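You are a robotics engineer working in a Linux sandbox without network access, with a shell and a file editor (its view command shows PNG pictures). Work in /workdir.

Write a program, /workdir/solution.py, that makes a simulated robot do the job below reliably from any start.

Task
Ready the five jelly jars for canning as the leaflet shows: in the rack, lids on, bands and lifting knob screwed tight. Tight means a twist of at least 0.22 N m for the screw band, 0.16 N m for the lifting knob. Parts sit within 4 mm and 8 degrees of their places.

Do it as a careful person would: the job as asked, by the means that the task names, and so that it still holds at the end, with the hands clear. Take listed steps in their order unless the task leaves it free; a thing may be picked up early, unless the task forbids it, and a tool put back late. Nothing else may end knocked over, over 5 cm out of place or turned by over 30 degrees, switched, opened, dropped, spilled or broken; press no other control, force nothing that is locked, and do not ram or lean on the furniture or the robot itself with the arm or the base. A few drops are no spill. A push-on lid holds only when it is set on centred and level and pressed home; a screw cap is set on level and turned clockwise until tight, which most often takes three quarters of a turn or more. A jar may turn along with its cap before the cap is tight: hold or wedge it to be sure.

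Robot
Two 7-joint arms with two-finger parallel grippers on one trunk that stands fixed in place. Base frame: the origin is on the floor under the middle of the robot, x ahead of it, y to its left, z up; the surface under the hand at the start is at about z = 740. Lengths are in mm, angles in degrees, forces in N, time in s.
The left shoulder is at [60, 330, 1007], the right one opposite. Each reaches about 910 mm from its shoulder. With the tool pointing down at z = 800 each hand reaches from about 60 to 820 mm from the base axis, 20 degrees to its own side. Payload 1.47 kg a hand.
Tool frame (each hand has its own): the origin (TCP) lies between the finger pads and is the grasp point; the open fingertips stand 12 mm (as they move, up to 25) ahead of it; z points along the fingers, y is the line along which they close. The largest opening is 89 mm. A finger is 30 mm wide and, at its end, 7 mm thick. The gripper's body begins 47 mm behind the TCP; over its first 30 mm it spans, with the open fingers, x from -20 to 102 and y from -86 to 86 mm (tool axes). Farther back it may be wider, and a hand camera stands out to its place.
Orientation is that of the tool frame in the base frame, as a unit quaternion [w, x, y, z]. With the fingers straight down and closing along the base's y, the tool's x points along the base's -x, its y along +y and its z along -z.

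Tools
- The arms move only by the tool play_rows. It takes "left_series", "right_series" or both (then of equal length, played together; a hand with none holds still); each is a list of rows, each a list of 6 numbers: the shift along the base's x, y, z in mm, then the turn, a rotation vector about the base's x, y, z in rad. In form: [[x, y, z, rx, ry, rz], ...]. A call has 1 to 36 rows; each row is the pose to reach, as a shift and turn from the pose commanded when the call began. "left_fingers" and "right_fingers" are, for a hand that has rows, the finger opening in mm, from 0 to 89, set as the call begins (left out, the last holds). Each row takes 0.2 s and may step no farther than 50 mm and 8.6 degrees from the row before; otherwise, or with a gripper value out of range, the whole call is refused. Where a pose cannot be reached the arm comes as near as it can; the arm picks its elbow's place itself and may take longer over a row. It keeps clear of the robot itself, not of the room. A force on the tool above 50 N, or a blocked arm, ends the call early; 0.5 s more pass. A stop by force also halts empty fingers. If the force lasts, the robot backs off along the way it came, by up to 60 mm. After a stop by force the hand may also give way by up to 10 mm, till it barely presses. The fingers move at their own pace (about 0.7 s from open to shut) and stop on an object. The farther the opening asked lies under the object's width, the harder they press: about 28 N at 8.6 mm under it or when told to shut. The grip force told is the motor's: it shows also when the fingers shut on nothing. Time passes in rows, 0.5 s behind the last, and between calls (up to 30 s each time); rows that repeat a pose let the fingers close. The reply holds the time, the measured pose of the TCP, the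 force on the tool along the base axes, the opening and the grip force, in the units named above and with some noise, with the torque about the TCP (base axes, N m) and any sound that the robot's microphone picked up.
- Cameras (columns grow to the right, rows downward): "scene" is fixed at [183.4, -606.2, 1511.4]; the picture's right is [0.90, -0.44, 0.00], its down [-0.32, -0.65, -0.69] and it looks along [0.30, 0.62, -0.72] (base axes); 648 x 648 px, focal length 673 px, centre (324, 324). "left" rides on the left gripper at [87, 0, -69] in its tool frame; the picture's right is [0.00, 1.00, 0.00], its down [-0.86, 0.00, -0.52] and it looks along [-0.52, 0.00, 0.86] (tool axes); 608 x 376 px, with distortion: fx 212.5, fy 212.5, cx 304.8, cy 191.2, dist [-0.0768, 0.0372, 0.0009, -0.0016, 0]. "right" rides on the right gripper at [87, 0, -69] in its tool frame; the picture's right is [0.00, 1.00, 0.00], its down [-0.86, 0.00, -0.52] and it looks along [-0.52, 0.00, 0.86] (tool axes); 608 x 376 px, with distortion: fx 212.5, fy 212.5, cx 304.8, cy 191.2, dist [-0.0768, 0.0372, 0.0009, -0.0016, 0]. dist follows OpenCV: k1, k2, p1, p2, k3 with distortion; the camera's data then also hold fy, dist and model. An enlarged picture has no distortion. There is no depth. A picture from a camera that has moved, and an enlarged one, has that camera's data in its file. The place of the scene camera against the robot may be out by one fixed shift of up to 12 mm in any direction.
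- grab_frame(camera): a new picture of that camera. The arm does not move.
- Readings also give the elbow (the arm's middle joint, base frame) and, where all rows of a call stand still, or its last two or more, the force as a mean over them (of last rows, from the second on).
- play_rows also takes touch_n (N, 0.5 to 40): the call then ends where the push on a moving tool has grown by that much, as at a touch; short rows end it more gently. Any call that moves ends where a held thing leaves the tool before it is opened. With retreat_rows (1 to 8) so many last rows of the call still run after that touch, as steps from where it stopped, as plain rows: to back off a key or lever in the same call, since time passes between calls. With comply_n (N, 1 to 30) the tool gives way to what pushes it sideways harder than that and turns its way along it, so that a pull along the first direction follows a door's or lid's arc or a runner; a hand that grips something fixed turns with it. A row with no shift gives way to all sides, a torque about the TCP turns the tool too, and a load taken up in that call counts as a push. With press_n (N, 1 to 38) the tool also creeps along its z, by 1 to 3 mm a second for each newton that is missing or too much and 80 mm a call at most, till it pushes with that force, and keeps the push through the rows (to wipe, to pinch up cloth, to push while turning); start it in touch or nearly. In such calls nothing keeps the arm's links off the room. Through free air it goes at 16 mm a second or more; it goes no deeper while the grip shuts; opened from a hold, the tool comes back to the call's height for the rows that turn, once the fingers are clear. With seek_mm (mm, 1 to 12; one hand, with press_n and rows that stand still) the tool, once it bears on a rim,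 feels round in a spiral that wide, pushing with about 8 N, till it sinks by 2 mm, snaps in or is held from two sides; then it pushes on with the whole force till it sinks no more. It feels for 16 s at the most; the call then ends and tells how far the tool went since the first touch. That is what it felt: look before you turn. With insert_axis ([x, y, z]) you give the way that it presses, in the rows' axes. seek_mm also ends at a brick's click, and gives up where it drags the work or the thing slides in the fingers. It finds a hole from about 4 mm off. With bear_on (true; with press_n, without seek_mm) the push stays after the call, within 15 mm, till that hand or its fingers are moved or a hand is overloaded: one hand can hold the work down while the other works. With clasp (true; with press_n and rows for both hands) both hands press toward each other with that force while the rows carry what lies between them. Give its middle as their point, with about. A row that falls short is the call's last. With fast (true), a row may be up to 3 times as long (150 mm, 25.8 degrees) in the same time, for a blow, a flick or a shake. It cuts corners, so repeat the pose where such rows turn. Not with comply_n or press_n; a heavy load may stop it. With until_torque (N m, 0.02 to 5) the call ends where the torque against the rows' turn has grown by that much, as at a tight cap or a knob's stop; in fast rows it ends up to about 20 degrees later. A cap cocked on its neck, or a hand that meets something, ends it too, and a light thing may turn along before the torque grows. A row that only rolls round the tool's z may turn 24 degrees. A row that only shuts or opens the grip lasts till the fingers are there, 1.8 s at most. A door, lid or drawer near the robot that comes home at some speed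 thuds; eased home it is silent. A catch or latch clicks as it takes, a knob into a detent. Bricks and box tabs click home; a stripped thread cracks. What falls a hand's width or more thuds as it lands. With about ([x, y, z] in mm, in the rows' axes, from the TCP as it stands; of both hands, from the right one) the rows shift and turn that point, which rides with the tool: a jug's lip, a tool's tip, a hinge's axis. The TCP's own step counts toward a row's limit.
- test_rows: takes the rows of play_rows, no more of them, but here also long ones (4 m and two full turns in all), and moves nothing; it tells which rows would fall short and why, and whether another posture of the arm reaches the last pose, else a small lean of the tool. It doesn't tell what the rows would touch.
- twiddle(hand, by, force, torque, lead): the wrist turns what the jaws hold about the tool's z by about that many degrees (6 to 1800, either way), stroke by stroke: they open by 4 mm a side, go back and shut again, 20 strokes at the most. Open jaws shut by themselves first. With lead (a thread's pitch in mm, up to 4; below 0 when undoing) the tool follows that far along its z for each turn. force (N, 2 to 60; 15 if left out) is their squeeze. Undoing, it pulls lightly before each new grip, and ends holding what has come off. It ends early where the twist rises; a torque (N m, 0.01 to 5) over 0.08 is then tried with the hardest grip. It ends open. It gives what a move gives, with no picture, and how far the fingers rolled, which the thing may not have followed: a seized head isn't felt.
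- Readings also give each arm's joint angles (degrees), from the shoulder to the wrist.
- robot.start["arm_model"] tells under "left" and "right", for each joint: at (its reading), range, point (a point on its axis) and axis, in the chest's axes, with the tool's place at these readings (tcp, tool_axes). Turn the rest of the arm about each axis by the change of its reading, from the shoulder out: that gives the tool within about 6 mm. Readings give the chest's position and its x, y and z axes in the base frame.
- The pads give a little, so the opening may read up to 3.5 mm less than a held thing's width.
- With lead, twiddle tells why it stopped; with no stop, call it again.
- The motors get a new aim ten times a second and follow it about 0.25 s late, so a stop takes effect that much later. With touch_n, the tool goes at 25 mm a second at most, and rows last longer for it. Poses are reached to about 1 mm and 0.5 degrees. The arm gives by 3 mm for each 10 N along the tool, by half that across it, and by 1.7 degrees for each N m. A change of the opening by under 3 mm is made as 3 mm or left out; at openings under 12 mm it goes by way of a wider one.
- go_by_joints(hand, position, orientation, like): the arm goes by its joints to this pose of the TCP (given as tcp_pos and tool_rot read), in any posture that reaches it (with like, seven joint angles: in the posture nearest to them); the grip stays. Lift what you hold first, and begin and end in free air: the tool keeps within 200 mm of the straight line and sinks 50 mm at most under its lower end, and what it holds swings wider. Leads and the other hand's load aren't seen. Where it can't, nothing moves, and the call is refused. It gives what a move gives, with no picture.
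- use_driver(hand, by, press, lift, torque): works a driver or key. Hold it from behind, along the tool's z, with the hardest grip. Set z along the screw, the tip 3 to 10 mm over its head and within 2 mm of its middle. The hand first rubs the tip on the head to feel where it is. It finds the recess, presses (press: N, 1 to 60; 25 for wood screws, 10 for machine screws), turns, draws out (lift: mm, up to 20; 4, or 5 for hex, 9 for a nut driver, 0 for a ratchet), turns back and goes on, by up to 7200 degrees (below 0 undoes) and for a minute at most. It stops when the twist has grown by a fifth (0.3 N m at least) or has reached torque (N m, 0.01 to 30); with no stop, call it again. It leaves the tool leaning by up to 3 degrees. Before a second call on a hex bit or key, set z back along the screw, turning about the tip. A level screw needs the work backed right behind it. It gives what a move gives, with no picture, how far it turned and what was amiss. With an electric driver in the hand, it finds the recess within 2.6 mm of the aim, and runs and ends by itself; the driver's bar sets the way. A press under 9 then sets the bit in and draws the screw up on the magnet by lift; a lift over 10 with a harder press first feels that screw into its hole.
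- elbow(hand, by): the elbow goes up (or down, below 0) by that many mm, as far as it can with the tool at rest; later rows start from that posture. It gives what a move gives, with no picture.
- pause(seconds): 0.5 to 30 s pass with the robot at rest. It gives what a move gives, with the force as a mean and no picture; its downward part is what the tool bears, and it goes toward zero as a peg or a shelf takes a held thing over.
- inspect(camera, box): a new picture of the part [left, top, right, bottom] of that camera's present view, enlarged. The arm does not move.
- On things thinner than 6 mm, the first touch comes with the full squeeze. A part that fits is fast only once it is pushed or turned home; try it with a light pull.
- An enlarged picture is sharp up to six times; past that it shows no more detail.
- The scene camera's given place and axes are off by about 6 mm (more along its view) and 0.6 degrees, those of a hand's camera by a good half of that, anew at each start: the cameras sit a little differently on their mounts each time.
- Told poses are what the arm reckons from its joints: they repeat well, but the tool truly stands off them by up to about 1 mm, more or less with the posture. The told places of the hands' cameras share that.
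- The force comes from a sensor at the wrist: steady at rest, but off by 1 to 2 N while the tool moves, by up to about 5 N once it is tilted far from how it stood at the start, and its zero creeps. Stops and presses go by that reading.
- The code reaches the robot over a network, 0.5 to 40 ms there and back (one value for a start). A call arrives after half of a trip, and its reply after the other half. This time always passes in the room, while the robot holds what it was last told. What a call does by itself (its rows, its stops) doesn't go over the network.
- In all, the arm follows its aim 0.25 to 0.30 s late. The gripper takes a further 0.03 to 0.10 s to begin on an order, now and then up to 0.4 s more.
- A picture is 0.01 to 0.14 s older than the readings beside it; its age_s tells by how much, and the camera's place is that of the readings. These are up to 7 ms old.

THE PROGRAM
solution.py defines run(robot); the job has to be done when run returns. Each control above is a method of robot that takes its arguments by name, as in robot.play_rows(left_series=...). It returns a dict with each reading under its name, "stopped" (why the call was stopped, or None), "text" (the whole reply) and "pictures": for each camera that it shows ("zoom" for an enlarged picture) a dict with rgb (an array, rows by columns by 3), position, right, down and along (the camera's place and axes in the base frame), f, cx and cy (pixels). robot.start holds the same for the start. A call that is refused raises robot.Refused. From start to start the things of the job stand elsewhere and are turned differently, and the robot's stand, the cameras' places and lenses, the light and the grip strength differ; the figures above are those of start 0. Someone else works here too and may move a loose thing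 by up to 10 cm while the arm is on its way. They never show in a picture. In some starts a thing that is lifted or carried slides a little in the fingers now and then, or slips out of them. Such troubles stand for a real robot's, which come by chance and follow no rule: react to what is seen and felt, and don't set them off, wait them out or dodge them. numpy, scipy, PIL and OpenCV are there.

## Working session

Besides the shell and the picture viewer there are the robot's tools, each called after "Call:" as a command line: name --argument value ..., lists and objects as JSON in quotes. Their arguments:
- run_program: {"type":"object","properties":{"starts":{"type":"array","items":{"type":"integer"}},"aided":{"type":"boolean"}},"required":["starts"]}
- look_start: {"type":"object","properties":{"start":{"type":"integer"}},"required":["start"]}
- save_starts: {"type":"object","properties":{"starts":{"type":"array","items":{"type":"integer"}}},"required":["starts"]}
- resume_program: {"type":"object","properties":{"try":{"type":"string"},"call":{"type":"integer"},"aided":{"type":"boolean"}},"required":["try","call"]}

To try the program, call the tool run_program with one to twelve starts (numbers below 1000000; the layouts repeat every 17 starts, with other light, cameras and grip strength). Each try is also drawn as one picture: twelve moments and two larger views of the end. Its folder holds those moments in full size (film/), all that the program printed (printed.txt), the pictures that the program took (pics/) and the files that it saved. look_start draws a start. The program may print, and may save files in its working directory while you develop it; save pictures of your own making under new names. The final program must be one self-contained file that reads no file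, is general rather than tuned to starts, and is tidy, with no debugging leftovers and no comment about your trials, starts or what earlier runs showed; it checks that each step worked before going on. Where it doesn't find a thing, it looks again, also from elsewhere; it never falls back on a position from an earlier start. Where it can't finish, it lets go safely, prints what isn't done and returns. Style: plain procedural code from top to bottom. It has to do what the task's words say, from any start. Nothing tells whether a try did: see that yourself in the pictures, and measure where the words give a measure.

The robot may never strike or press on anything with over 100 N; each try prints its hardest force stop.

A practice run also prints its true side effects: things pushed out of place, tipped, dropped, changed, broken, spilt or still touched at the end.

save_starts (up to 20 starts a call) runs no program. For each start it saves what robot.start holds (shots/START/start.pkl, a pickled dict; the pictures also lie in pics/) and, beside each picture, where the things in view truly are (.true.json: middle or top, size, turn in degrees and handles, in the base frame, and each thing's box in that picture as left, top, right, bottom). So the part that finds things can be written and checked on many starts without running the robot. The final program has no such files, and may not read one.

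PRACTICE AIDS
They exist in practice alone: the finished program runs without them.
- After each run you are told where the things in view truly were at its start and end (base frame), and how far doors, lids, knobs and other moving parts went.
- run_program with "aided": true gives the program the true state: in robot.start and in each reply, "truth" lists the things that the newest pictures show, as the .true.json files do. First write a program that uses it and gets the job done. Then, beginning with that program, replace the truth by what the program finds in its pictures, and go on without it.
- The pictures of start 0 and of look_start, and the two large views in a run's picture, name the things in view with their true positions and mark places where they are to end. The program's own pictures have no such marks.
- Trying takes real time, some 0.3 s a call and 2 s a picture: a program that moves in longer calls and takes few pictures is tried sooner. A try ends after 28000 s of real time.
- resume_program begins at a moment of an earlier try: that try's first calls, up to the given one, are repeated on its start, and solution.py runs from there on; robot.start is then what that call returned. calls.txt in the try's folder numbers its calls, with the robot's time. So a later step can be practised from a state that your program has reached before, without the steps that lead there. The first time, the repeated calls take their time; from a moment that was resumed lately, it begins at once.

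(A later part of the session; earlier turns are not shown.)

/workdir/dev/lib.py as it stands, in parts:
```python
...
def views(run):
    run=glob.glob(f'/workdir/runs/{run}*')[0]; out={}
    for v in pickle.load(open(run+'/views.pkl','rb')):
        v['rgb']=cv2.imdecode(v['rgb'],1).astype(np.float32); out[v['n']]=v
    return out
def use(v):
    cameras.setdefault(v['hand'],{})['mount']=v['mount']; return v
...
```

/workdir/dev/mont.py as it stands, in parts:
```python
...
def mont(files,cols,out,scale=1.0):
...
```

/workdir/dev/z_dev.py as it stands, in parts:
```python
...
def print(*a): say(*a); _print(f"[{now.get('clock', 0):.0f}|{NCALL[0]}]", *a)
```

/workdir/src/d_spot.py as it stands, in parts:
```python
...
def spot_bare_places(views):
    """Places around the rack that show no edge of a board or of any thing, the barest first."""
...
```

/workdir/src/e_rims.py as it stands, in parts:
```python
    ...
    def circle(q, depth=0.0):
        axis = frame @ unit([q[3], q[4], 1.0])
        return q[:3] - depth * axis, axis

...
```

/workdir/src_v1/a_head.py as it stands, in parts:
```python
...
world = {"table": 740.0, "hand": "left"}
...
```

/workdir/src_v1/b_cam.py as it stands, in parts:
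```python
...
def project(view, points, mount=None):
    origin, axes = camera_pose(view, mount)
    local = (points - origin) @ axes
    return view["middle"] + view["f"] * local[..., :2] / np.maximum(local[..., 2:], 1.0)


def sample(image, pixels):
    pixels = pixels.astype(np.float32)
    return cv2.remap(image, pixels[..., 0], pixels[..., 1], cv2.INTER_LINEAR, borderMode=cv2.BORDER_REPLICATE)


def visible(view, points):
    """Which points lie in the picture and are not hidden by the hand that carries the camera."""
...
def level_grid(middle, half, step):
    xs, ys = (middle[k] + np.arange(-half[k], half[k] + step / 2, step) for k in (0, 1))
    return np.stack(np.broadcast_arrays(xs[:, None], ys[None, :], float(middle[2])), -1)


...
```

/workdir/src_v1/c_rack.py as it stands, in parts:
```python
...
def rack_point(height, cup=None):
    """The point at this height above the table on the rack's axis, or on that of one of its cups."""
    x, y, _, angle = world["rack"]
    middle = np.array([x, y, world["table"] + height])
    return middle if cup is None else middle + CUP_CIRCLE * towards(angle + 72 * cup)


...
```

```bash
cd /workdir; ls runs/031_start37 | head -30; ls runs/031_start37/film; cat runs/031_start37/printed.txt | head -30; sed -n 1,140p runs/031_start37/log.txt | cut -c1-220
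```

```text
calls.txt
film
film.png
log.txt
pics
printed.txt
solution.py
state_00_47.pkl
state_scene_43.pkl
views.pkl
00_0s.png
01_35s.png
02_86s.png
03_123s.png
04_179s.png
05_275s.png
06_382s.png
07_587s.png
08_691s.png
09_811s.png
10_1003s.png
11_1115s.png
[108|73] Mishap: the left hand was stopped on its way.
[1115|799] Not done: 1 jars to put in place, 5 lids to put in place, 5 bands to put in place, 5 bands to tighten, 1 knob to screw tight.
[16|20] leaflet [1000 1000  838  838  838  838  844  850  856  856 1000 1000]
[23|23]    rack l 68 [608.8  78.6 746.   -3. ] (array([-4.2, -2.4]), -93.0)
[26|25]    rack l 67 [610.   77.2 746.   -3. ] (array([-3. , -3.8]), -93.0)
[29|27]    rack l 80 [615.2  80.5 746.   -2.9] (array([ 2.2, -0.5]), -93.0)
[32|29]    rack l 72 [613.7  85.2 746.   -2.9] (array([0.7, 4.2]), -93.0)
[35|31]    rack l 69 [611.4  84.8 746.   -2.9] (array([-1.6,  3.8]), -93.0)
[35|31] mount [ 88.2   1.9 -75.6] [ 0.1 -0.2 -0. ] [612.2  81.  744.7  -3. ] 0.31
[44|35]    rack r 69 [611.9  81.2 746.   -3. ] (array([-1.1,  0.2]), -93.0)
[46|37]    rack r 73 [613.5  80.8 746.   -3. ] (array([ 0.5, -0.2]), -93.0)
[50|39]    rack r 80 [615.2  80.4 746.   -3. ] (array([ 2.2, -0.6]), -93.0)
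[53|41]    rack r 67 [615.4  81.9 746.   -3.1] (array([2.4, 0.9]), -93.0)
[56|43]    rack r 68 [613.2  82.9 746.   -3.1] (array([0.2, 1.9]), -93.0)
[56|43] mount [ 84.5  -2.7 -66.7] [-0.1  0.5  0. ] [613.3  81.3 747.5  -2.9] 0.24
[56|43] stock jar [[590, 274], [756, 316], [580, 448], [702, 420], [580, 362]]
[56|43] stock lid [[680, -204], [592, -210], [674, -116], [596, -298], [586, -122]]
[56|43] stock band [[470, 360], [482, -264], [602, 590], [498, -124], [456, -366]]
[56|43] stock knob [[496, 252]]
[56|43] == state scene
[68|47]    jar l free q0.89 [579.7 447.1 818. ] d[-0.3 -0.9 -1. ] tilt 0.0 err [-0.3 -0.9 -1. ] t0
[68|47] == state 00
[68|47] pick jar left 0
[71|49]    jar l free q0.90 [579.3 446.9 818. ] d[-0.4 -0.2 -0.1] tilt 0.1 err [-0.7 -1.1 -1. ] t0
[75|51]    feel False [-0.   0.3 -0.3] [-0.5, -0.2, 0.1]
[78|53]    gap 54.7 28.1 [-16  21   4 112  -2  45  31]
[78|53] put 2
[81|55]    rack l 75 [612.1  80.7 746.   -3. ] (array([-0.9, -0.3]), -93.0)
[83|57]    jar l free q0.91 [555.1 126.3 858. ] d[-0.1 -0.7  0.2] tilt 0.2 err [-1.1 -0.7 -1. ] t0
[83|57]    held moved [ 0.2  0.7 -0.2] 0.1
[90|60]    feel True [0.3 0.1 3. ] [-0.2, 0.1, -1.9]
[94|64]    jar l level q0.92 [556.3 126.2 817.9] d[ 0.9 -0.5 -0.1] tilt 0.2 err [-0.6 -0.9 -0.1] t0
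[98|66]    jar l free q0.88 [700.5 418.  817.8] d[-1.5 -2.  -1.2] tilt 0.0 err [-0.5 -1.  -1.2] t0
[98|66] pick jar left 0
[100|68]    jar l free q0.93 [700.3 418.2 817.7] d[-0.2  0.2 -0.1] tilt 0.0 err [-0.7 -0.8 -1.3] t0
[104|70]    feel False [-0.2  0.4  0.3] [-0.2, -0.2, -0.3]
[107|72]    gap 54.3 28.0 [-14  43  10  78  -8  58   4]
[107|72] put 4
[108|73]   !! stopped in row 5 (left hand): the held thing left the tool; the commanded pose is now the measured one stopped in row 5 (left hand): the held thing left the tool; the commanded pose is now the measured one
[108|73] Mishap: the left hand was stopped on its way.
[108|73]    NOT holding jar 39.9 0.1
[115|78]    rack l 73 [612.5  80.7 746.   -3. ] (array([-0.5, -0.3]), -93.0)
[117|80]    jar l level q0.25 NOT FOUND near [685.4  76.9 818. ]
[117|80]    jar l free q0.68 [700.1  71.7 823.4] d[14.7 -5.2  5.4] tilt 11.3 err [148.5 -59.9   6.1] t0
[120|82]    jar l level q0.29 NOT FOUND near [685.4  76.9 818. ]
[120|82]    jar l free q0.69 [700.6  81.8 824.6] d[15.3  4.9  6.6] tilt 11.6 err [149.2 -40.6   7.3] t0
[123|84]    jar l level q0.25 NOT FOUND near [638.6 148.8 818. ]
[123|84]    jar l free q0.71 [653.5 144.5 823.9] d[14.8 -4.4  5.9] tilt 11.3 err [102.   13.1   6.6] t0
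[127|86]    jar l level q0.30 NOT FOUND near [638.6 148.8 818. ]
[127|86]    jar l free q0.70 [653.2 155.6 825.1] d[14.6  6.7  7.1] tilt 11.5 err [103.4  28.8   7.8] t0
[130|88]    jar l level q0.85 [556.  126.5 817.9] d[ 0.3 -0.1 -0.1] tilt 0.2 err [-0.9 -0.5 -0.1] t0
[131|90]    jar l level q0.26 NOT FOUND near [551.2  40.9 818. ]
[131|90]    jar l free q0.67 [564.1  32.9 819.7] d[12.9 -8.1  1.7] tilt 3.5 err [  6.9 -96.3   1.8] t0
[134|92]    jar l level q0.18 NOT FOUND near [551.2  40.9 818. ]
[134|92]    jar l free q0.67 [566.8  44.4 823.4] d[15.6  3.4  5.4] tilt 10.7 err [ 16.2 -84.7   6. ] t0
[138|94]    jar l level q0.30 NOT FOUND near [631.4  10.2 818. ]
[138|94]    jar l free q0.70 [644.8   2.5 823.1] d[13.4 -7.7  5.1] tilt 11.4 err [  94.5 -127.     5.8] t0
[141|96]    jar l level q0.24 NOT FOUND near [631.4  10.2 818. ]
[141|96]    jar l free q0.71 [647.1  13.6 825. ] d[15.8  3.4  7. ] tilt 11.5 err [  97.2 -114.5    7.7] t0
[157|116] stock jar [[590, 274], [756, 316], [580, 362], [762, 430]]
[164|119]    jar l free q0.87 [578.8 359.6 818.2] d[-1.2 -2.4 -0.8] tilt 0.1 err [-1.3 -0.4 -0.8] t0
[164|119] pick jar left 0
[168|121]    jar l free q0.91 [579.7 359.5 818. ] d[ 0.9 -0.1 -0.2] tilt 0.2 err [-0.4 -0.4 -1. ] t0
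[172|123]    feel False [0.3 0.  0.1] [0.0, 0.2, -0.2]
[175|125]    gap 54.7 27.8 [ 22  22 -28 115  14  45  34]
[175|125] put 4
[179|127]    rack l 73 [612.   80.5 746.   -3. ] (array([-1. , -0.5]), -93.0)
[181|129]    jar l free q0.88 [630.7   9.7 856.9] d[-0.4 -0.7 -0.2] tilt 0.8 err [-1.1  0.2 -1.1] t1
[181|129]    held moved [-0.   0.8  0.2] 0.4
[187|132]    feel True [ 0.  -0.5  2.8] [-0.4, 0.3, -1.8]
[192|136]    jar l level q0.92 [632.    8.9 817.9] d[ 1.1 -1.1 -0.1] tilt 0.3 err [ 0.1 -0.1 -0.1] t0
[195|138]    jar l free q0.91 [588.9 272.2 818. ] d[-1.1 -1.8 -1. ] tilt 0.1 err [-1.1 -0.8 -1. ] t0
[195|138] pick jar left 0
[198|140]    jar l free q0.93 [589.  272.5 817.9] d[ 0.1  0.4 -0.1] tilt 0.1 err [-0.9 -0.5 -1.1] t0
[201|142]    feel False [ 0.2 -0.2  0.3] [0.1, 0.1, -0.4]
[204|144]    gap 54.0 27.8 [ 23  22 -18 112   9  45  -6]
[204|144] put 0
[207|146]    rack l 56 [612.2  80.7 746.   -3. ] (array([-0.8, -0.3]), -93.0)
[209|148]    jar l free q0.87 [684.9  76.6 857.7] d[ 0.1 -0.5 -0.1] tilt 0.2 err [-1.  -0.5 -1.3] t0
[209|148]    held moved [0.  0.5 0.1] 0.3
[215|151]    feel False [0.2 0.1 2.7] [-0.8, 0.2, 2.5]
[221|156]    jar l level q0.83 [685.6  77.1 817.9] d[ 0.5  0.3 -0.1] tilt 0.2 err [-0.2 -0.8 -0.1] t0
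[224|158]    jar l free q0.81 [757.5 316.4 810.5] d[ 1.5  0.4 -8.5] tilt 0.3 err [-0.6 -0.4 -1.5] t0
[224|158] pick jar left 8
[227|160]    jar l free q0.91 [757.6 316.4 810.8] d[0.1 0.  0.3] tilt 0.2 err [-0.4 -0.5 -1.2] t0
[231|162]    feel False [ 0.4 -0.8 -0.1] [0.1, 0.0, -0.1]
[233|164]    gap 54.7 28.1 [ 10  48 -13  72  12  52  -6]
[233|164] put 3
[236|166]    rack l 58 [612.3  81.2 746.   -3. ] (array([-0.7,  0.2]), -93.0)
[239|168]    jar l free q0.91 [551.2  41.4 857.1] d[ 0.2 -0.5 -0.1] tilt 0.7 err [-0.4 -0.8 -0.9] t1
[239|168]    held moved [-0.1  0.5  0.1] 0.3
[245|171]    feel True [ 0.5 -0.3  2.6] [-0.1, 0.1, -2.2]
[249|175]    jar l level q0.94 [552.1  41.4 817.9] d[ 1.  -0.  -0.1] tilt 0.2 err [ 0.2  0.5 -0.1] t0
[252|177]    jar l free q0.46 NOT FOUND near [762. 430. 819.]
[258|181] stock jar [[768, 420]]
[261|183]    jar l free q0.48 NOT FOUND near [768. 420. 819.]
[267|187] stock jar [[768, 418]]
[269|189]    jar l free q0.45 NOT FOUND near [768. 418. 819.]
[275|193] stock jar [[770, 418]]
[278|195]    jar l free q0.48 NOT FOUND near [770. 418. 819.]
[283|199] stock jar [[768, 418]]
[286|201]    jar l free q0.47 NOT FOUND near [768. 418. 819.]
[292|205] stock jar [[770, 418]]
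[294|207]    jar l free q0.50 NOT FOUND near [770. 418. 819.]
[300|211] stock jar [[768, 418]]
[302|213]    jar l free q0.48 NOT FOUND near [768. 418. 819.]
[308|217] stock jar [[770, 418]]
[311|219]    jar l free q0.45 NOT FOUND near [770. 418. 819.]
[316|223] stock jar [[770, 418]]
[319|225]    jar l free q0.49 NOT FOUND near [770. 418. 819.]
[325|229] stock jar [[768, 418]]
[327|231]    jar l free q0.48 NOT FOUND near [768. 418. 819.]
[333|235] stock jar [[768, 418]]
[335|237]    jar l free q0.48 NOT FOUND near [768. 418. 819.]
[341|241] stock jar [[770, 418]]
[344|243]    jar l free q0.54 [775.6 419.7 809.3] d[ 5.6  1.7 -9.7] tilt 14.1 err [1.8 1.5 6.4] t90
[344|243] pick jar left 22
[346|245]    jar l free q0.47 NOT FOUND near [775.6 419.7 809.3]
[352|249] stock jar [[767, 417]]
[352|249]    gap 88.9 0.1 [ -5  27   5  84 -18  52  45]
[354|251]    jar l free q0.48 NOT FOUND near [767.6 417.7 819. ]
[360|255] stock jar [[769, 417]]
[362|257]    jar l free q0.50 NOT FOUND near [769.6 417.7 819. ]
[368|261] stock jar [[767, 417]]
[370|263]    jar l free q0.49 NOT FOUND near [767.6 417.7 819. ]
[376|267] stock jar [[769, 417]]
[379|269]    jar l free q0.46 NOT FOUND near [769.6 417.7 819. ]
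[384|273] stock jar [[769, 417]]
[387|275]    jar l free q0.48 NOT FOUND near [769.6 417.7 819. ]
[392|279] stock jar [[769, 417]]
[395|281]    jar l free q0.47 NOT FOUND near [769.6 417.7 819. ]
[401|285] stock jar [[767, 417]]
[403|287]    jar l free q0.50 NOT FOUND near [767.6 417.7 819. ]
[409|291] stock jar [[769, 417]]
[411|293]    jar l free q0.49 NOT FOUND near [769.6 417.7 819. ]
[417|297] stock jar [[769, 417]]
[420|299]    jar l free q0.48 NOT FOUND near [769.6 417.7 819. ]
[426|303] stock jar [[769, 417]]
[428|305]    jar l free q0.46 NOT FOUND near [769.6 417.7 819. ]
[434|309] stock jar [[767, 417]]
[437|311]    jar l free q0.49 NOT FOUND near [767.6 417.7 819. ]
[442|315] stock jar [[767, 417]]
```

```bash
cd /workdir; grep -n -E "twist|Mishap|turn |band . free|band . level" runs/031_start44/log.txt | awk -F'twist' '{ if (NF>1) print $1 "tw" $2; else print }' | sed -n '/turn /,$p' | cut -c1-130 | sed -E 's/\[[0-9. -]+\] (-?[0-9]+) \[/ \1 [/' | awk '{$1="";print}' | head -120
```

```text
 turn 2 140 144
 band l free q0.98 [606.6 82.7 828.9] d[ 0.9 -0.2 0.9] tilt 0.7 err [0.7 0.7 1.4] t0
 tw 96.0 False -48 [0.2, -1.5, 5.4] T 0.04 0.04 57.6 [591. 81.8 790.4] [0.3, 3.0, -0.1]
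 tw 96.0 False -48 [0.6, -1.9, 4.9] T 0.04 0.08 56.9 [591. 81.7 790.4] [0.0, 2.6, -0.2]
 tw 96.0 False -48 [1.0, -1.8, 3.6] T 0.02 0.04 56.9 [590.7 81.7 790.3] [-0.3, 2.2, 0.0]
 tw 96.0 False -48 [1.7, -1.8, 4.0] T -0.01 0.07 57.6 [590.4 81.9 790.2] [-0.8, 2.3, -0.1]
 tw 96.0 True -21 [0.2, -0.9, 1.0] T -0.21 0.24 57.1 [590.6 81.6 790.2] [0.8, 1.2, -0.1]
 tw 1.5 False -22 [-1.9, 0.2, 4.8] T 0.22 -0.27 57.1 [590.6 81.7 790.2] [2.2, 0.6, 0.1]
 tw 1.5 False -22 [-0.9, -0.4, 3.1] T 0.52 -0.53 57.1 [590.5 81.9 790.2] [2.7, 0.7, 0.3]
 band l free q0.94 [605.3 82.5 823.2] d[-1.3 -0.2 0.2] tilt 0.2 err [0.4 0.5 0.7] t0
 turn 3 214 144
 band l free q0.97 [605.6 82.1 830.9] d[1.3 1.3 2.9] tilt 0.7 err [-0.4 0.1 1.4] t0
 tw 96.0 False -48 [2.4, -0.5, 3.9] T 0.03 -0.04 57.1 [589.6 82.6 791.2] [-1.6, -0.4, -5.6]
 tw 96.0 False -48 [1.0, 0.7, 4.1] T 0.03 -0.04 57.6 [590.2 82.4 790.7] [0.1, -0.6, -5.8]
 tw 96.0 False -48 [1.4, -0.3, 4.5] T 0.04 -0.02 57.1 [590.4 82.4 791. ] [-0.3, 0.0, -6.2]
 tw 96.0 False -48 [0.1, 2.0, 4.5] T 0.03 -0.07 56.4 [590.7 82.1 790.7] [0.6, -2.1, -6.6]
 tw 96.0 True -20 [1.3, 0.0, 1.5] T -0.11 0.11 57.1 [590.6 82.6 791.6] [-0.2, 0.0, -3.2]
 tw 1.5 False -21 [0.4, -0.5, 3.1] T 0.15 -0.14 57.1 [590.7 82.2 790.2] [0.6, 0.5, -4.7]
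 tw 1.5 False -23 [0.0, 0.0, 4.3] T 0.16 -0.16 57.1 [590.8 82.2 790.1] [0.9, 0.2, -5.9]
 tw 1.5 False -24 [0.0, -0.4, 4.3] T 0.15 -0.14 56.9 [590.8 82.4 790.3] [0.9, 0.6, -6.0]
 tw 1.5 False -26 [0.0, -0.4, 3.8] T 0.21 -0.22 56.9 [590.6 82.6 790.5] [0.8, 0.7, -5.3]
 tw 1.5 False -27 [0.6, -0.6, 3.3] T 0.23 -0.2 56.9 [590.6 82.5 790.6] [0.6, 0.7, -5.1]
 tw 1.5 False -28 [0.8, -1.1, 4.0] T 0.36 -0.36 56.9 [590.5 82.5 790.3] [0.2, 1.3, -6.0]
 tw 1.5 False -30 [0.2, -1.1, 4.0] T 0.56 -0.55 56.4 [590.8 82.3 790.2] [0.6, 1.0, -5.7]
 band l free q0.91 [606.8 82.6 825.7] d[1.3 0.5 2.7] tilt 0.2 err [-0.1 0.6 1.2] t0
 Mishap: a band has jammed before it was down.
 turn 3 144 144
 band l free q0.93 [607.4 83.5 823.5] d[ 1.1 0.6 -4.5] tilt 0.1 err [0.4 0.5 1. ] t0
 tw 96.0 True 47 [2.1, 0.6, 1.4] T -0.3 0.28 57.1 [590.8 82.6 790.4] [-1.0, 0.2, 0.0]
 tw 1.5 False 46 [0.7, 1.8, 4.7] T 0.04 -0.06 57.1 [591. 82.6 790.4] [0.0, -0.6, -0.1]
 tw 1.5 False 45 [0.1, 0.7, 4.0] T 0.2 -0.27 57.1 [591. 82.5 790.4] [0.4, -0.6, -0.2]
 tw 1.5 False 44 [0.1, 0.8, 4.7] T 0.1 -0.17 57.1 [590.9 82.9 790.4] [0.2, -0.2, -0.2]
 tw 1.5 False 42 [1.3, 0.1, 2.8] T 0.13 -0.16 56.9 [591. 82.9 790.4] [0.2, 0.2, -0.3]
 tw 1.5 False 41 [1.0, 0.0, 3.5] T 0.12 -0.12 56.9 [591.1 82.8 790.4] [0.5, 0.6, -0.3]
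 tw 1.5 False 40 [0.0, 0.2, 4.0] T 0.37 -0.36 56.9 [591.2 82.7 790.4] [1.1, 0.4, -0.2]
 tw 0.2 False 39 [0.1, 0.6, 5.5] T 0.41 -0.41 56.4 [590.7 82.9 790.4] [-0.3, 0.1, -0.2]
 band l free q0.93 [606.9 83.4 823.4] d[-0.5 -0. 0.4] tilt 0.1 err [-0.1 0.4 0.9] t0
 turn 4 216 144
 band l free q0.98 [605.7 84. 829.1] d[-1. 0.8 1.1] tilt 0.4 err [-0.3 1. 0.6] t0
 tw 96.0 False -48 [1.3, -1.2, 5.3] T 0.04 -0.03 57.6 [592. 83.9 789.4] [-0.6, 2.0, -4.5]
 tw 96.0 False -48 [2.6, -1.0, 3.9] T 0.03 -0.03 57.6 [591.8 83.7 789.4] [-1.3, 1.4, -4.7]
 tw 96.0 False -48 [1.7, -1.4, 3.5] T 0.03 -0.03 56.9 [592.3 83.6 789.3] [-0.2, 1.7, -4.7]
 tw 96.0 False -48 [2.8, 0.2, 3.1] T 0.04 -0.05 56.9 [592.4 84.1 789.4] [-1.4, 0.3, -5.4]
 tw 96.0 True -20 [0.7, 0.0, 0.8] T -0.13 0.11 57.6 [592.8 84.1 789.4] [-0.1, 0.5, -2.9]
 tw 1.5 False -21 [-2.2, 1.0, 5.4] T 0.17 -0.2 57.6 [592.8 83.9 789.2] [0.5, 1.1, -2.1]
 tw 1.5 False -22 [-0.9, 0.5, 3.8] T 0.26 -0.29 57.6 [592.8 83.8 789.2] [0.6, 0.9, -1.7]
 tw 1.5 False -24 [-0.9, 0.1, 5.1] T 0.22 -0.28 57.1 [592.8 83.8 789.2] [0.7, 0.8, -2.2]
 tw 1.5 False -26 [-0.3, -0.3, 4.8] T 0.13 -0.19 57.1 [592.8 83.9 789.2] [0.7, 0.5, -1.0]
 tw 1.5 False -27 [0.1, -0.1, 4.5] T 0.05 -0.11 56.9 [592.8 83.9 789.2] [1.3, 0.5, -0.8]
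 tw 96.0 True 48 [2.3, -0.1, 0.7] T -0.07 0.02 57.6 [592.2 84. 789.3] [-0.5, 1.0, -1.0]
 tw 1.5 False 47 [1.5, 0.0, 4.2] T 0.17 -0.25 57.6 [592.5 83.8 789.3] [0.2, 0.2, -0.9]
 tw 1.5 False 46 [0.3, 0.9, 5.0] T 0.2 -0.29 57.6 [592.6 83.9 789.3] [0.9, -0.1, -0.6]
 tw 1.5 False 44 [0.3, 1.6, 5.2] T 0.18 -0.26 57.1 [592.5 84. 789.3] [1.1, -0.1, -0.6]
 tw 1.5 False 42 [-0.4, 1.7, 5.4] T 0.11 -0.2 57.1 [592.5 84. 789.3] [1.3, 0.0, -0.2]
 tw 1.5 False 41 [0.1, 0.8, 3.0] T 0.05 -0.15 56.9 [592.5 84.1 789.3] [0.6, -0.5, -0.6]
 tw 96.0 True 47 [1.6, 0.0, 0.3] T -0.18 0.15 57.6 [592. 84.2 789.3] [0.0, 0.7, -0.5]
 tw 1.5 False 47 [0.1, 0.3, 4.9] T 0.13 -0.18 57.6 [592.4 84. 789.3] [1.1, 0.6, -1.1]
 tw 1.5 False 45 [1.9, 0.4, 3.1] T 0.2 -0.26 57.6 [592.2 84.1 789.3] [0.3, -0.2, -0.8]
 tw 1.5 False 43 [-0.5, 1.3, 5.2] T 0.18 -0.27 57.1 [592.3 84. 789.3] [1.5, 0.1, -0.3]
 tw 1.5 False 42 [1.7, 0.3, 2.3] T 0.08 -0.15 57.1 [592.2 84.2 789.3] [0.3, -0.1, -1.0]
 tw 1.5 False 40 [1.0, 0.3, 2.5] T 0.01 -0.1 56.9 [592.2 84.2 789.3] [0.8, -0.1, -1.4]
 tw 96.0 True 47 [1.7, 0.6, 0.2] T -0.17 0.12 57.6 [591.9 83.9 789.3] [-0.1, 0.0, -0.5]
 tw 1.5 False 47 [-1.4, 1.2, 5.9] T 0.26 -0.33 57.6 [592.5 83.8 789. ] [1.6, -0.2, -0.3]
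 tw 1.5 False 45 [-0.5, 1.1, 3.6] T 0.27 -0.34 57.6 [592.2 84. 789. ] [1.0, -0.3, -0.2]
 tw 1.5 False 44 [-1.5, 1.4, 4.9] T 0.26 -0.35 57.1 [592.3 83.9 789. ] [1.9, -0.2, 0.2]
 tw 1.5 False 42 [-1.5, 1.7, 4.7] T 0.13 -0.25 57.1 [592.4 83.9 789. ] [2.3, -0.4, 0.2]
 tw 1.5 False 40 [-0.1, 0.7, 2.9] T -0.02 -0.08 56.9 [592.4 84. 789. ] [2.0, -0.3, -1.2]
 tw 96.0 True 47 [2.2, 0.7, 0.9] T -0.09 0.06 57.6 [591.8 84.1 789.3] [-0.5, 0.0, -0.1]
 tw 1.5 False 47 [1.0, 0.6, 4.3] T 0.14 -0.18 57.6 [592.2 84. 789.3] [0.2, 0.1, -0.6]
 tw 1.5 False 45 [0.5, 1.4, 4.5] T 0.26 -0.35 57.6 [592. 84. 789.3] [-0.1, -0.6, -0.1]
 tw 1.5 False 44 [1.1, 0.5, 3.1] T 0.15 -0.21 57.1 [592.2 84. 789.3] [0.3, -0.5, -1.3]
 tw 1.5 False 42 [0.4, 1.4, 4.8] T 0.04 -0.12 57.1 [592. 83.7 789.2] [1.1, -0.4, -0.3]
 tw 1.5 False 40 [1.0, 1.3, 4.7] T -0.01 -0.04 56.9 [592. 83.8 789.2] [1.2, -0.4, -0.7]
 tw 96.0 True 47 [2.5, 0.4, 0.3] T -0.17 0.11 57.6 [591.4 84.2 789.3] [-1.7, -0.2, 0.0]
 tw 1.5 False 47 [2.5, 0.6, 2.7] T 0.06 -0.12 57.6 [591.6 84.1 789.3] [-0.2, -0.3, -1.0]
 tw 1.5 False 45 [1.0, 0.9, 4.6] T 0.18 -0.26 57.6 [591.7 84.1 789.3] [1.1, -0.1, -0.6]
 tw 1.5 False 44 [0.8, 0.6, 2.6] T 0.12 -0.18 57.1 [591.7 84.1 789.3] [0.7, -0.7, -0.6]
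 tw 1.5 False 42 [0.2, 1.4, 2.9] T 0.1 -0.21 57.1 [591.6 84.2 789.3] [0.3, -0.9, 0.0]
 tw 1.5 False 40 [0.8, 0.8, 2.6] T -0.01 -0.06 56.9 [591.7 84.1 789.3] [0.5, -1.0, 0.0]
 tw 96.0 True 47 [1.7, 1.0, 0.1] T -0.1 0.04 57.6 [591.9 83.8 789.3] [-0.1, -0.2, -0.2]
 tw 1.5 False 46 [0.2, 1.0, 3.7] T 0.07 -0.16 57.6 [592.2 83.5 789.4] [0.5, -1.0, -0.6]
 tw 1.5 False 45 [1.3, 0.8, 4.3] T 0.19 -0.27 57.6 [592. 83.6 789.4] [0.7, -0.8, -0.6]
 tw 1.5 False 43 [-1.0, 1.7, 4.6] T 0.22 -0.33 57.1 [592.2 83.6 789.4] [0.9, -1.0, -0.2]
 tw 1.5 False 42 [0.1, 1.3, 3.1] T 0.02 -0.12 57.1 [592. 83.7 789.4] [0.3, -0.8, -0.4]
 tw 1.5 False 40 [0.2, 0.9, 3.2] T 0.05 -0.12 56.9 [592.2 83.6 789.4] [0.9, -0.7, -1.1]
 tw 96.0 True 47 [2.0, 0.5, 0.6] T -0.14 0.1 57.6 [591.1 83.7 789.4] [-0.6, 0.3, -0.7]
 tw 1.5 False 46 [-0.4, 0.6, 4.7] T 0.19 -0.28 57.6 [591.6 83.8 789.4] [1.0, 0.6, -1.0]
 tw 1.5 False 45 [1.7, 0.2, 3.5] T 0.22 -0.29 57.6 [591.4 83.9 789.4] [0.6, 0.3, -1.3]
 tw 1.5 False 43 [-0.2, 1.6, 4.8] T 0.23 -0.3 57.1 [591.3 83.9 789.4] [0.6, -0.1, -0.4]
 tw 1.5 False 41 [0.6, 0.9, 4.0] T 0.02 -0.09 57.1 [591.4 83.8 789.4] [0.6, -0.3, -0.9]
 tw 1.5 False 40 [-0.8, 1.3, 4.3] T 0.04 -0.13 56.9 [591.5 83.8 789.4] [1.0, -0.4, -0.8]
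 tw 96.0 True 47 [1.0, 1.2, 1.0] T -0.21 0.16 57.6 [591. 84. 789.4] [0.1, -0.2, 0.0]
 tw 1.5 False 47 [0.7, 0.1, 3.7] T 0.16 -0.23 57.6 [591.7 83.7 789.5] [0.6, -0.4, -1.0]
 tw 1.5 False 45 [-1.7, 1.6, 5.0] T 0.24 -0.32 57.6 [591.7 83.9 789.5] [1.8, -0.5, -0.8]
 tw 1.5 False 43 [-0.7, 1.2, 4.6] T 0.23 -0.29 57.1 [591.3 84.2 789.5] [1.0, -0.4, -0.5]
 tw 1.5 False 42 [0.8, 0.4, 3.0] T 0.19 -0.26 57.1 [591.4 84. 789.5] [0.6, -0.4, -0.7]
 tw 1.5 False 40 [0.9, 0.4, 2.4] T 0.13 -0.2 57.1 [591.4 84. 789.5] [0.6, -0.5, -0.9]
 tw 1.5 False 39 [-0.9, 1.7, 5.1] T 0.04 -0.13 56.9 [591.4 84. 789.5] [1.8, -0.8, 0.1]
 tw 96.0 True 47 [1.7, 0.7, 0.4] T -0.21 0.18 57.6 [590.4 84.2 789.3] [-0.3, 0.3, -0.3]
 tw 1.5 False 46 [1.3, 0.1, 4.0] T 0.06 -0.16 57.6 [590.8 84. 789.3] [0.8, 0.4, -0.7]
 tw 1.5 False 45 [0.6, 1.3, 4.3] T 0.18 -0.26 57.6 [590.7 84. 789.3] [1.2, 0.3, -0.5]
 tw 1.5 False 43 [0.0, 1.1, 4.4] T 0.14 -0.23 57.1 [590.8 84.1 789.3] [1.4, 0.0, -0.4]
 tw 1.5 False 42 [-0.1, 1.4, 3.8] T 0.17 -0.29 57.1 [590.6 84.2 789.3] [0.3, -0.2, -0.2]
 tw 1.5 False 40 [1.0, 0.4, 3.7] T 0.03 -0.12 56.9 [590.7 84.1 789.3] [0.4, -0.1, -0.6]
 Mishap: the band does not get tight.
 turn 4 145 144
 band l free q0.92 [605.2 85.8 823.5] d[-0.9 0.8 -4.5] tilt 0.0 err [0.2 0.8 1. ] t0
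 tw 96.0 True 45 [1.9, 0.4, -0.1] T -0.24 0.19 57.6 [590.1 85.4 790. ] [0.4, 0.0, -0.4]
 tw 1.5 False 45 [-1.0, 1.1, 6.2] T 0.19 -0.23 57.6 [590.5 85.1 790. ] [0.9, -0.2, -0.1]
 tw 1.5 False 43 [-0.5, 0.2, 4.4] T 0.33 -0.36 57.6 [590.3 85.4 790. ] [1.3, 0.5, -0.4]
 tw 1.5 False 42 [-1.0, 0.8, 5.5] T 0.29 -0.29 57.6 [590.4 85.3 790. ] [1.5, 0.6, -0.5]
 tw 1.5 False 40 [1.0, 0.5, 2.9] T 0.24 -0.29 57.1 [590.3 85.2 790. ] [1.1, 0.0, -0.3]
 tw 1.5 False 38 [-0.3, 1.0, 3.6] T 0.21 -0.25 57.1 [590.2 85.2 790. ] [1.0, -0.1, -0.4]
 tw 1.5 False 37 [0.7, 0.7, 3.0] T 0.13 -0.19 57.1 [590.3 85.2 790. ] [0.7, -0.7, -0.4]
 tw 1.5 False 36 [-0.1, 1.2, 3.9] T 0.12 -0.16 56.9 [590.3 85.2 790. ] [1.2, -0.7, -0.5]
 tw 1.5 False 34 [0.0, 0.6, 2.6] T 0.19 -0.23 56.9 [590.4 85.2 790. ] [1.7, -0.5, -0.5]
 tw 1.5 False 33 [-0.5, 0.8, 3.2] T 0.35 -0.35 56.4 [590.4 85.2 790. ] [1.6, -0.4, -0.4]
 tw 1.5 False 32 [0.6, -0.2, 2.9] T 0.54 -0.57 56.4 [590.4 85.2 790. ] [1.3, 0.3, -0.3]
 band l free q0.92 [604.5 86. 823.4] d[-0.7 0.2 0.4] tilt 0.2 err [-0.5 1. 0.9] t0
 turn 0 217 144
```

```bash
cd /workdir; for s in 35 40 47; do echo == $s; grep -B4 -A3 -E "left the tool|slipped" runs/031_start$s/log.txt | cut -c1-150 | head -40; done; grep -h "   gap" runs/031_start*/log.txt | awk '{print $4}' | sort -n | uniq -c | awk '{printf "%s:%s ", $2, $1}'
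```

```text
== 35
[226|151]    lid r level q0.92 [ 695.6 -306.   765.9] d[-0.  0. -0.] tilt 0.1 err [-0.4 -1.   0.4] t0
[229|153]    feel False [-0.3  0.1  0.3] [0.4, -0.4, -0.2]
[233|155]    gap 48.8 21.1 [-3 37  6 95 -5 40  3]
[233|155] put 2
[235|156]   !! stopped in row 12 (right hand): the held thing left the tool; the commanded pose is now the measured one heard: thud | stopped in row 1
[235|156] Mishap: the right hand was stopped on its way.
[235|156]    NOT holding lid 40.0 0.0
[243|161]    rack l 39 [697.1  36.  746.    0.9] (array([ 0.1, -0. ]), -89.0)
--
[504|364]    jar l level q0.71 [719.2 106.3 818.1] d[-0.3  0.4  0.1] tilt 0.1 err [0.1 1.3 0.1] t0
[504|364]    lid l level q0.82 NOT FOUND near [718.5 105.7 820. ]
[507|366]    rack l 38 [697.   35.9 746.    0.9] (array([ 0. , -0.1]), -89.0)
[507|366] Mishap: the place for the band can't be seen.
[510|367]   !! stopped in row 11 (left hand): the held thing left the tool; the commanded pose is now the measured one heard: thud | stopped in row 11
[514|368]   !! None heard: thud, thud
[527|371]    feel True [-0.1  0.4  3.9] [0.0, -0.2, 0.1]
[535|376]    rack l 37 [697.2  35.7 746.    0.9] 
== 40
[189|127]    jar l free q0.86 [679.7 410.1 818.9] d[ 0.1 -0.2 -0.3] tilt 0.0 err [-0.3  0.1 -0.1] t0
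[193|129]    feel False [-0.2 -0.6 -0.4] [0.1, 0.1, -0.1]
[196|131]    gap 54.4 28.4 [-11  29   3 106  -4  29   2]
[196|131] put 0
[197|132]   !! stopped in row 4 (left hand): the held thing left the tool; the commanded pose is now the measured one stopped in row 4 (left hand): th
[197|132] Mishap: the left hand was stopped on its way.
[197|132]    NOT holding jar 39.6 0.1
[206|137]    rack l 42 [709.7 148.6 746.   -2.5] (array([-0.3,  0.6]), -92.0)
== 47
[135|95]    gap 48.3 23.4 [  2  16  11 120  -5  43 -25]
[135|95] put 2
[138|98]    rack l 54 [574.7 -57.  746.   -4.1] (array([-0.3, -0. ]), -94.0)
[140|99]    NOT holding jar 48.3 23.1
[140|99] Mishap: the jar has slipped out.
[140|99]    NOT holding jar 48.3 23.1
[150|105]    rack r 56 [574.8 -56.8 746.   -4. ] (array([-0.2,  0.2]), -94.0)
[152|108]    jar r level q0.86 [647.6 -61.3 818.1] d[0.  0.6 0.1] tilt 0.1 err [-0.4  0.7  0.1] t0
--
[473|348]    band l free q0.99 [460.5 327.9 762.1] d[0.7 0.8 0.2] tilt 0.2 err [-0.6 -0.1 -0.4] t0
[476|350]    feel False [-0.2 -0.6  0.1] [0.3, 0.3, 0.4]
[478|352]    gap 57.5 28.0 [-13   6  13 143  -3  30   2]
[478|352] put 3
[481|353]   !! stopped in row 8 (left hand): the held thing left the tool; the commanded pose is now the measured one stopped in row 8 (left hand): th
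[481|353] Mishap: the left hand was stopped on its way.
[481|353]    NOT holding band 44.8 0.0
[488|358]    rack r 36 [574.7 -57.  746.   -4.1] 
0.0:12 0.1:7 15.8:1 15.9:1 16.0:1 16.3:1 16.5:1 16.6:1 16.8:2 16.9:1 17.0:2 17.2:1 17.3:1 17.4:1 19.3:1 21.1:1 21.3:1 21.5:2 21.6:1 21.7:2 21.8:1 21.9:2 22.0:4 22.2:2 22.3:1 23.4:1 25.2:1 26.4:1 26.7:1 26.8:1 26.9:1 27.0:5 27.1:3 27.2:6 27.3:7 27.4:6 27.5:6 27.6:7 27.7:10 27.8:16 27.9:12 28.0:15 28.1:16 28.2:12 28.3:7 28.4:4 28.5:1 28.6:1 29.0:1 
```

```bash
cd /workdir; cat > dev/t_bare.py <<'E'
from lib import *
ims=[]
for run in ('031_start34','031_start35','031_start37','031_start40','031_start41','031_start42','031_start47','031_start50'):
    V=views(run); ks=sorted(V); W=[V[k] for k in ks[:12]]
    for k in ks[40:]: use(V[k])
    T=[t for k in ks for t in (V[k]['truth'] or []) if 'rack' in t['name']][0]
    world['rack']=np.r_[T['centre'][:2],746,0]
    rough,places=spot_bare_places(W)
    grid=level_grid(rack_point(3),(260,520),2.0)
    num=0;den=1e-3
    for v in W:
        s=visible(v,grid)[...,None]; num=num+s*sample(v['rgb'],project(v,grid)); den=den+s
    im=np.ascontiguousarray((num/den).astype(np.uint8)[...,::-1])
    for r,p in zip(rough,places):
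        c=(0,255,0) if r<.03 else (0,255,255) if r<.045 else (0,0,255) if r<.06 else None
        if c: cv2.circle(im,(int((p[1]-grid[0,0,1])/2),int((p[0]-grid[0,0,0])/2)),3,c,-1)
    ims.append(im[::-1,::-1]); print(run,np.sort(rough)[[0,10,30,60,100]].round(3))
mont(ims,2,'/workdir/tmp/m.png',1.5)
E
python dev/t_bare.py; cat dev/kin.py | head -50; cat dev/mont.py
```

```text
031_start34 [0.099 0.123 0.179 0.237 0.262]
031_start35 [0.052 0.119 0.171 0.236 0.259]
031_start37 [0.079 0.184 0.227 0.247 0.27 ]
031_start40 [0.096 0.097 0.17  0.211 0.26 ]
031_start41 [0.141 0.228 0.269 0.303 0.318]
031_start42 [0.069 0.128 0.212 0.254 0.281]
031_start47 [0.06  0.141 0.23  0.246 0.253]
031_start50 [0.11  0.149 0.191 0.259 0.283]
import numpy as np, pickle
from scipy.spatial.transform import Rotation as Rot
from scipy.optimize import least_squares
AM=pickle.load(open('/workdir/shots/4/start.pkl','rb'))['arm_model']
def rz(d): return Rot.from_euler('z',d,degrees=True).as_matrix()
def ry(d): return Rot.from_euler('y',d,degrees=True).as_matrix()
DOWN=np.diag([-1.,1,-1])
def ori(yaw,lean=0): return rz(yaw)@ry(-lean)@DOWN
def fk(h,q):
    m=AM[h]; R=np.eye(3); t=np.zeros(3); pts=[]; axs=[]
    for a,p,ax,v in zip(m['at'],m['point'],m['axis'],q):
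        p=np.array(p); pts.append(R@p+t+[0,0,1007]); axs.append(R@ax)
        Q=Rot.from_rotvec(np.array(ax)*np.radians(v-a)).as_matrix()
        t=R@(p-Q@p)+t; R=R@Q
    return np.array(pts), np.array(axs), R@m['tcp']+t+[0,0,1007], R@np.array(m['tool_axes']).T
def ik(h,p,R,q0,it=60):
    q=np.array(q0,float); lo,hi=np.array(AM[h]['range']).T
    for k in range(it):
        P,A,t,Q=fk(h,q)
        e=np.r_[p-t,200*Rot.from_matrix(R@Q.T).as_rotvec()]
        if np.abs(e).max()<.05: return q,0
        J=np.r_[np.cross(A,t-P).T,200*A.T]
        d=J.T@np.linalg.solve(J@J.T+100*np.eye(6),e)
        d*=min(1,.4/np.abs(d).max())
        q=np.clip(q+np.degrees(d),lo,hi)
    return q,np.abs(e).max()
if __name__=='__main__':
    rng=np.random.default_rng(0)
    h='right'; lo,hi=np.array(AM[h]['range']).T
    for rack in [(560,40),(521,86),(710,148)]:
      for az in (216,):
        e=14; J=np.r_[np.array(rack)+73*np.array([np.cos(np.radians(216)),np.sin(np.radians(216))]),787]
        R=ori(az,-(90-e)); p=J-15*R[:,2]
        out=[]
        for k in range(150):
            q,err=ik(h,p,R,rng.uniform(lo,hi))
            if err==0:
                P,A,t,Q=fk(h,q); out.append((np.minimum(q-lo,hi-q).min(),q,P))
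        print(rack,az,R[:,0].round(2))
        for m,q,P in sorted(out,key=lambda o:-o[0]):
            if P[4][2]>830 and P[3][2]>900 and m>10: print('  ',round(m),q.round(0),'elb',P[3].round(0),'wr',P[4].round(0))
import sys,cv2,numpy as np
def mont(files,cols,out,scale=1.0):
    ims=[cv2.imread(f) if isinstance(f,str) else f for f in files]
    ims=[cv2.resize(i,None,fx=scale,fy=scale,interpolation=cv2.INTER_AREA if scale<1 else cv2.INTER_CUBIC) for i in ims]
    h=max(i.shape[0] for i in ims);w=max(i.shape[1] for i in ims)
    rows=(len(ims)+cols-1)//cols
    M=np.zeros((rows*h,cols*w,3),np.uint8)
    for k,i in enumerate(ims):
        M[k//cols*h:k//cols*h+i.shape[0],k%cols*w:k%cols*w+i.shape[1]]=i
    cv2.imwrite(out,M)
if __name__=='__main__':
    mont(sys.argv[4:],int(sys.argv[1]),sys.argv[3],float(sys.argv[2]))
```

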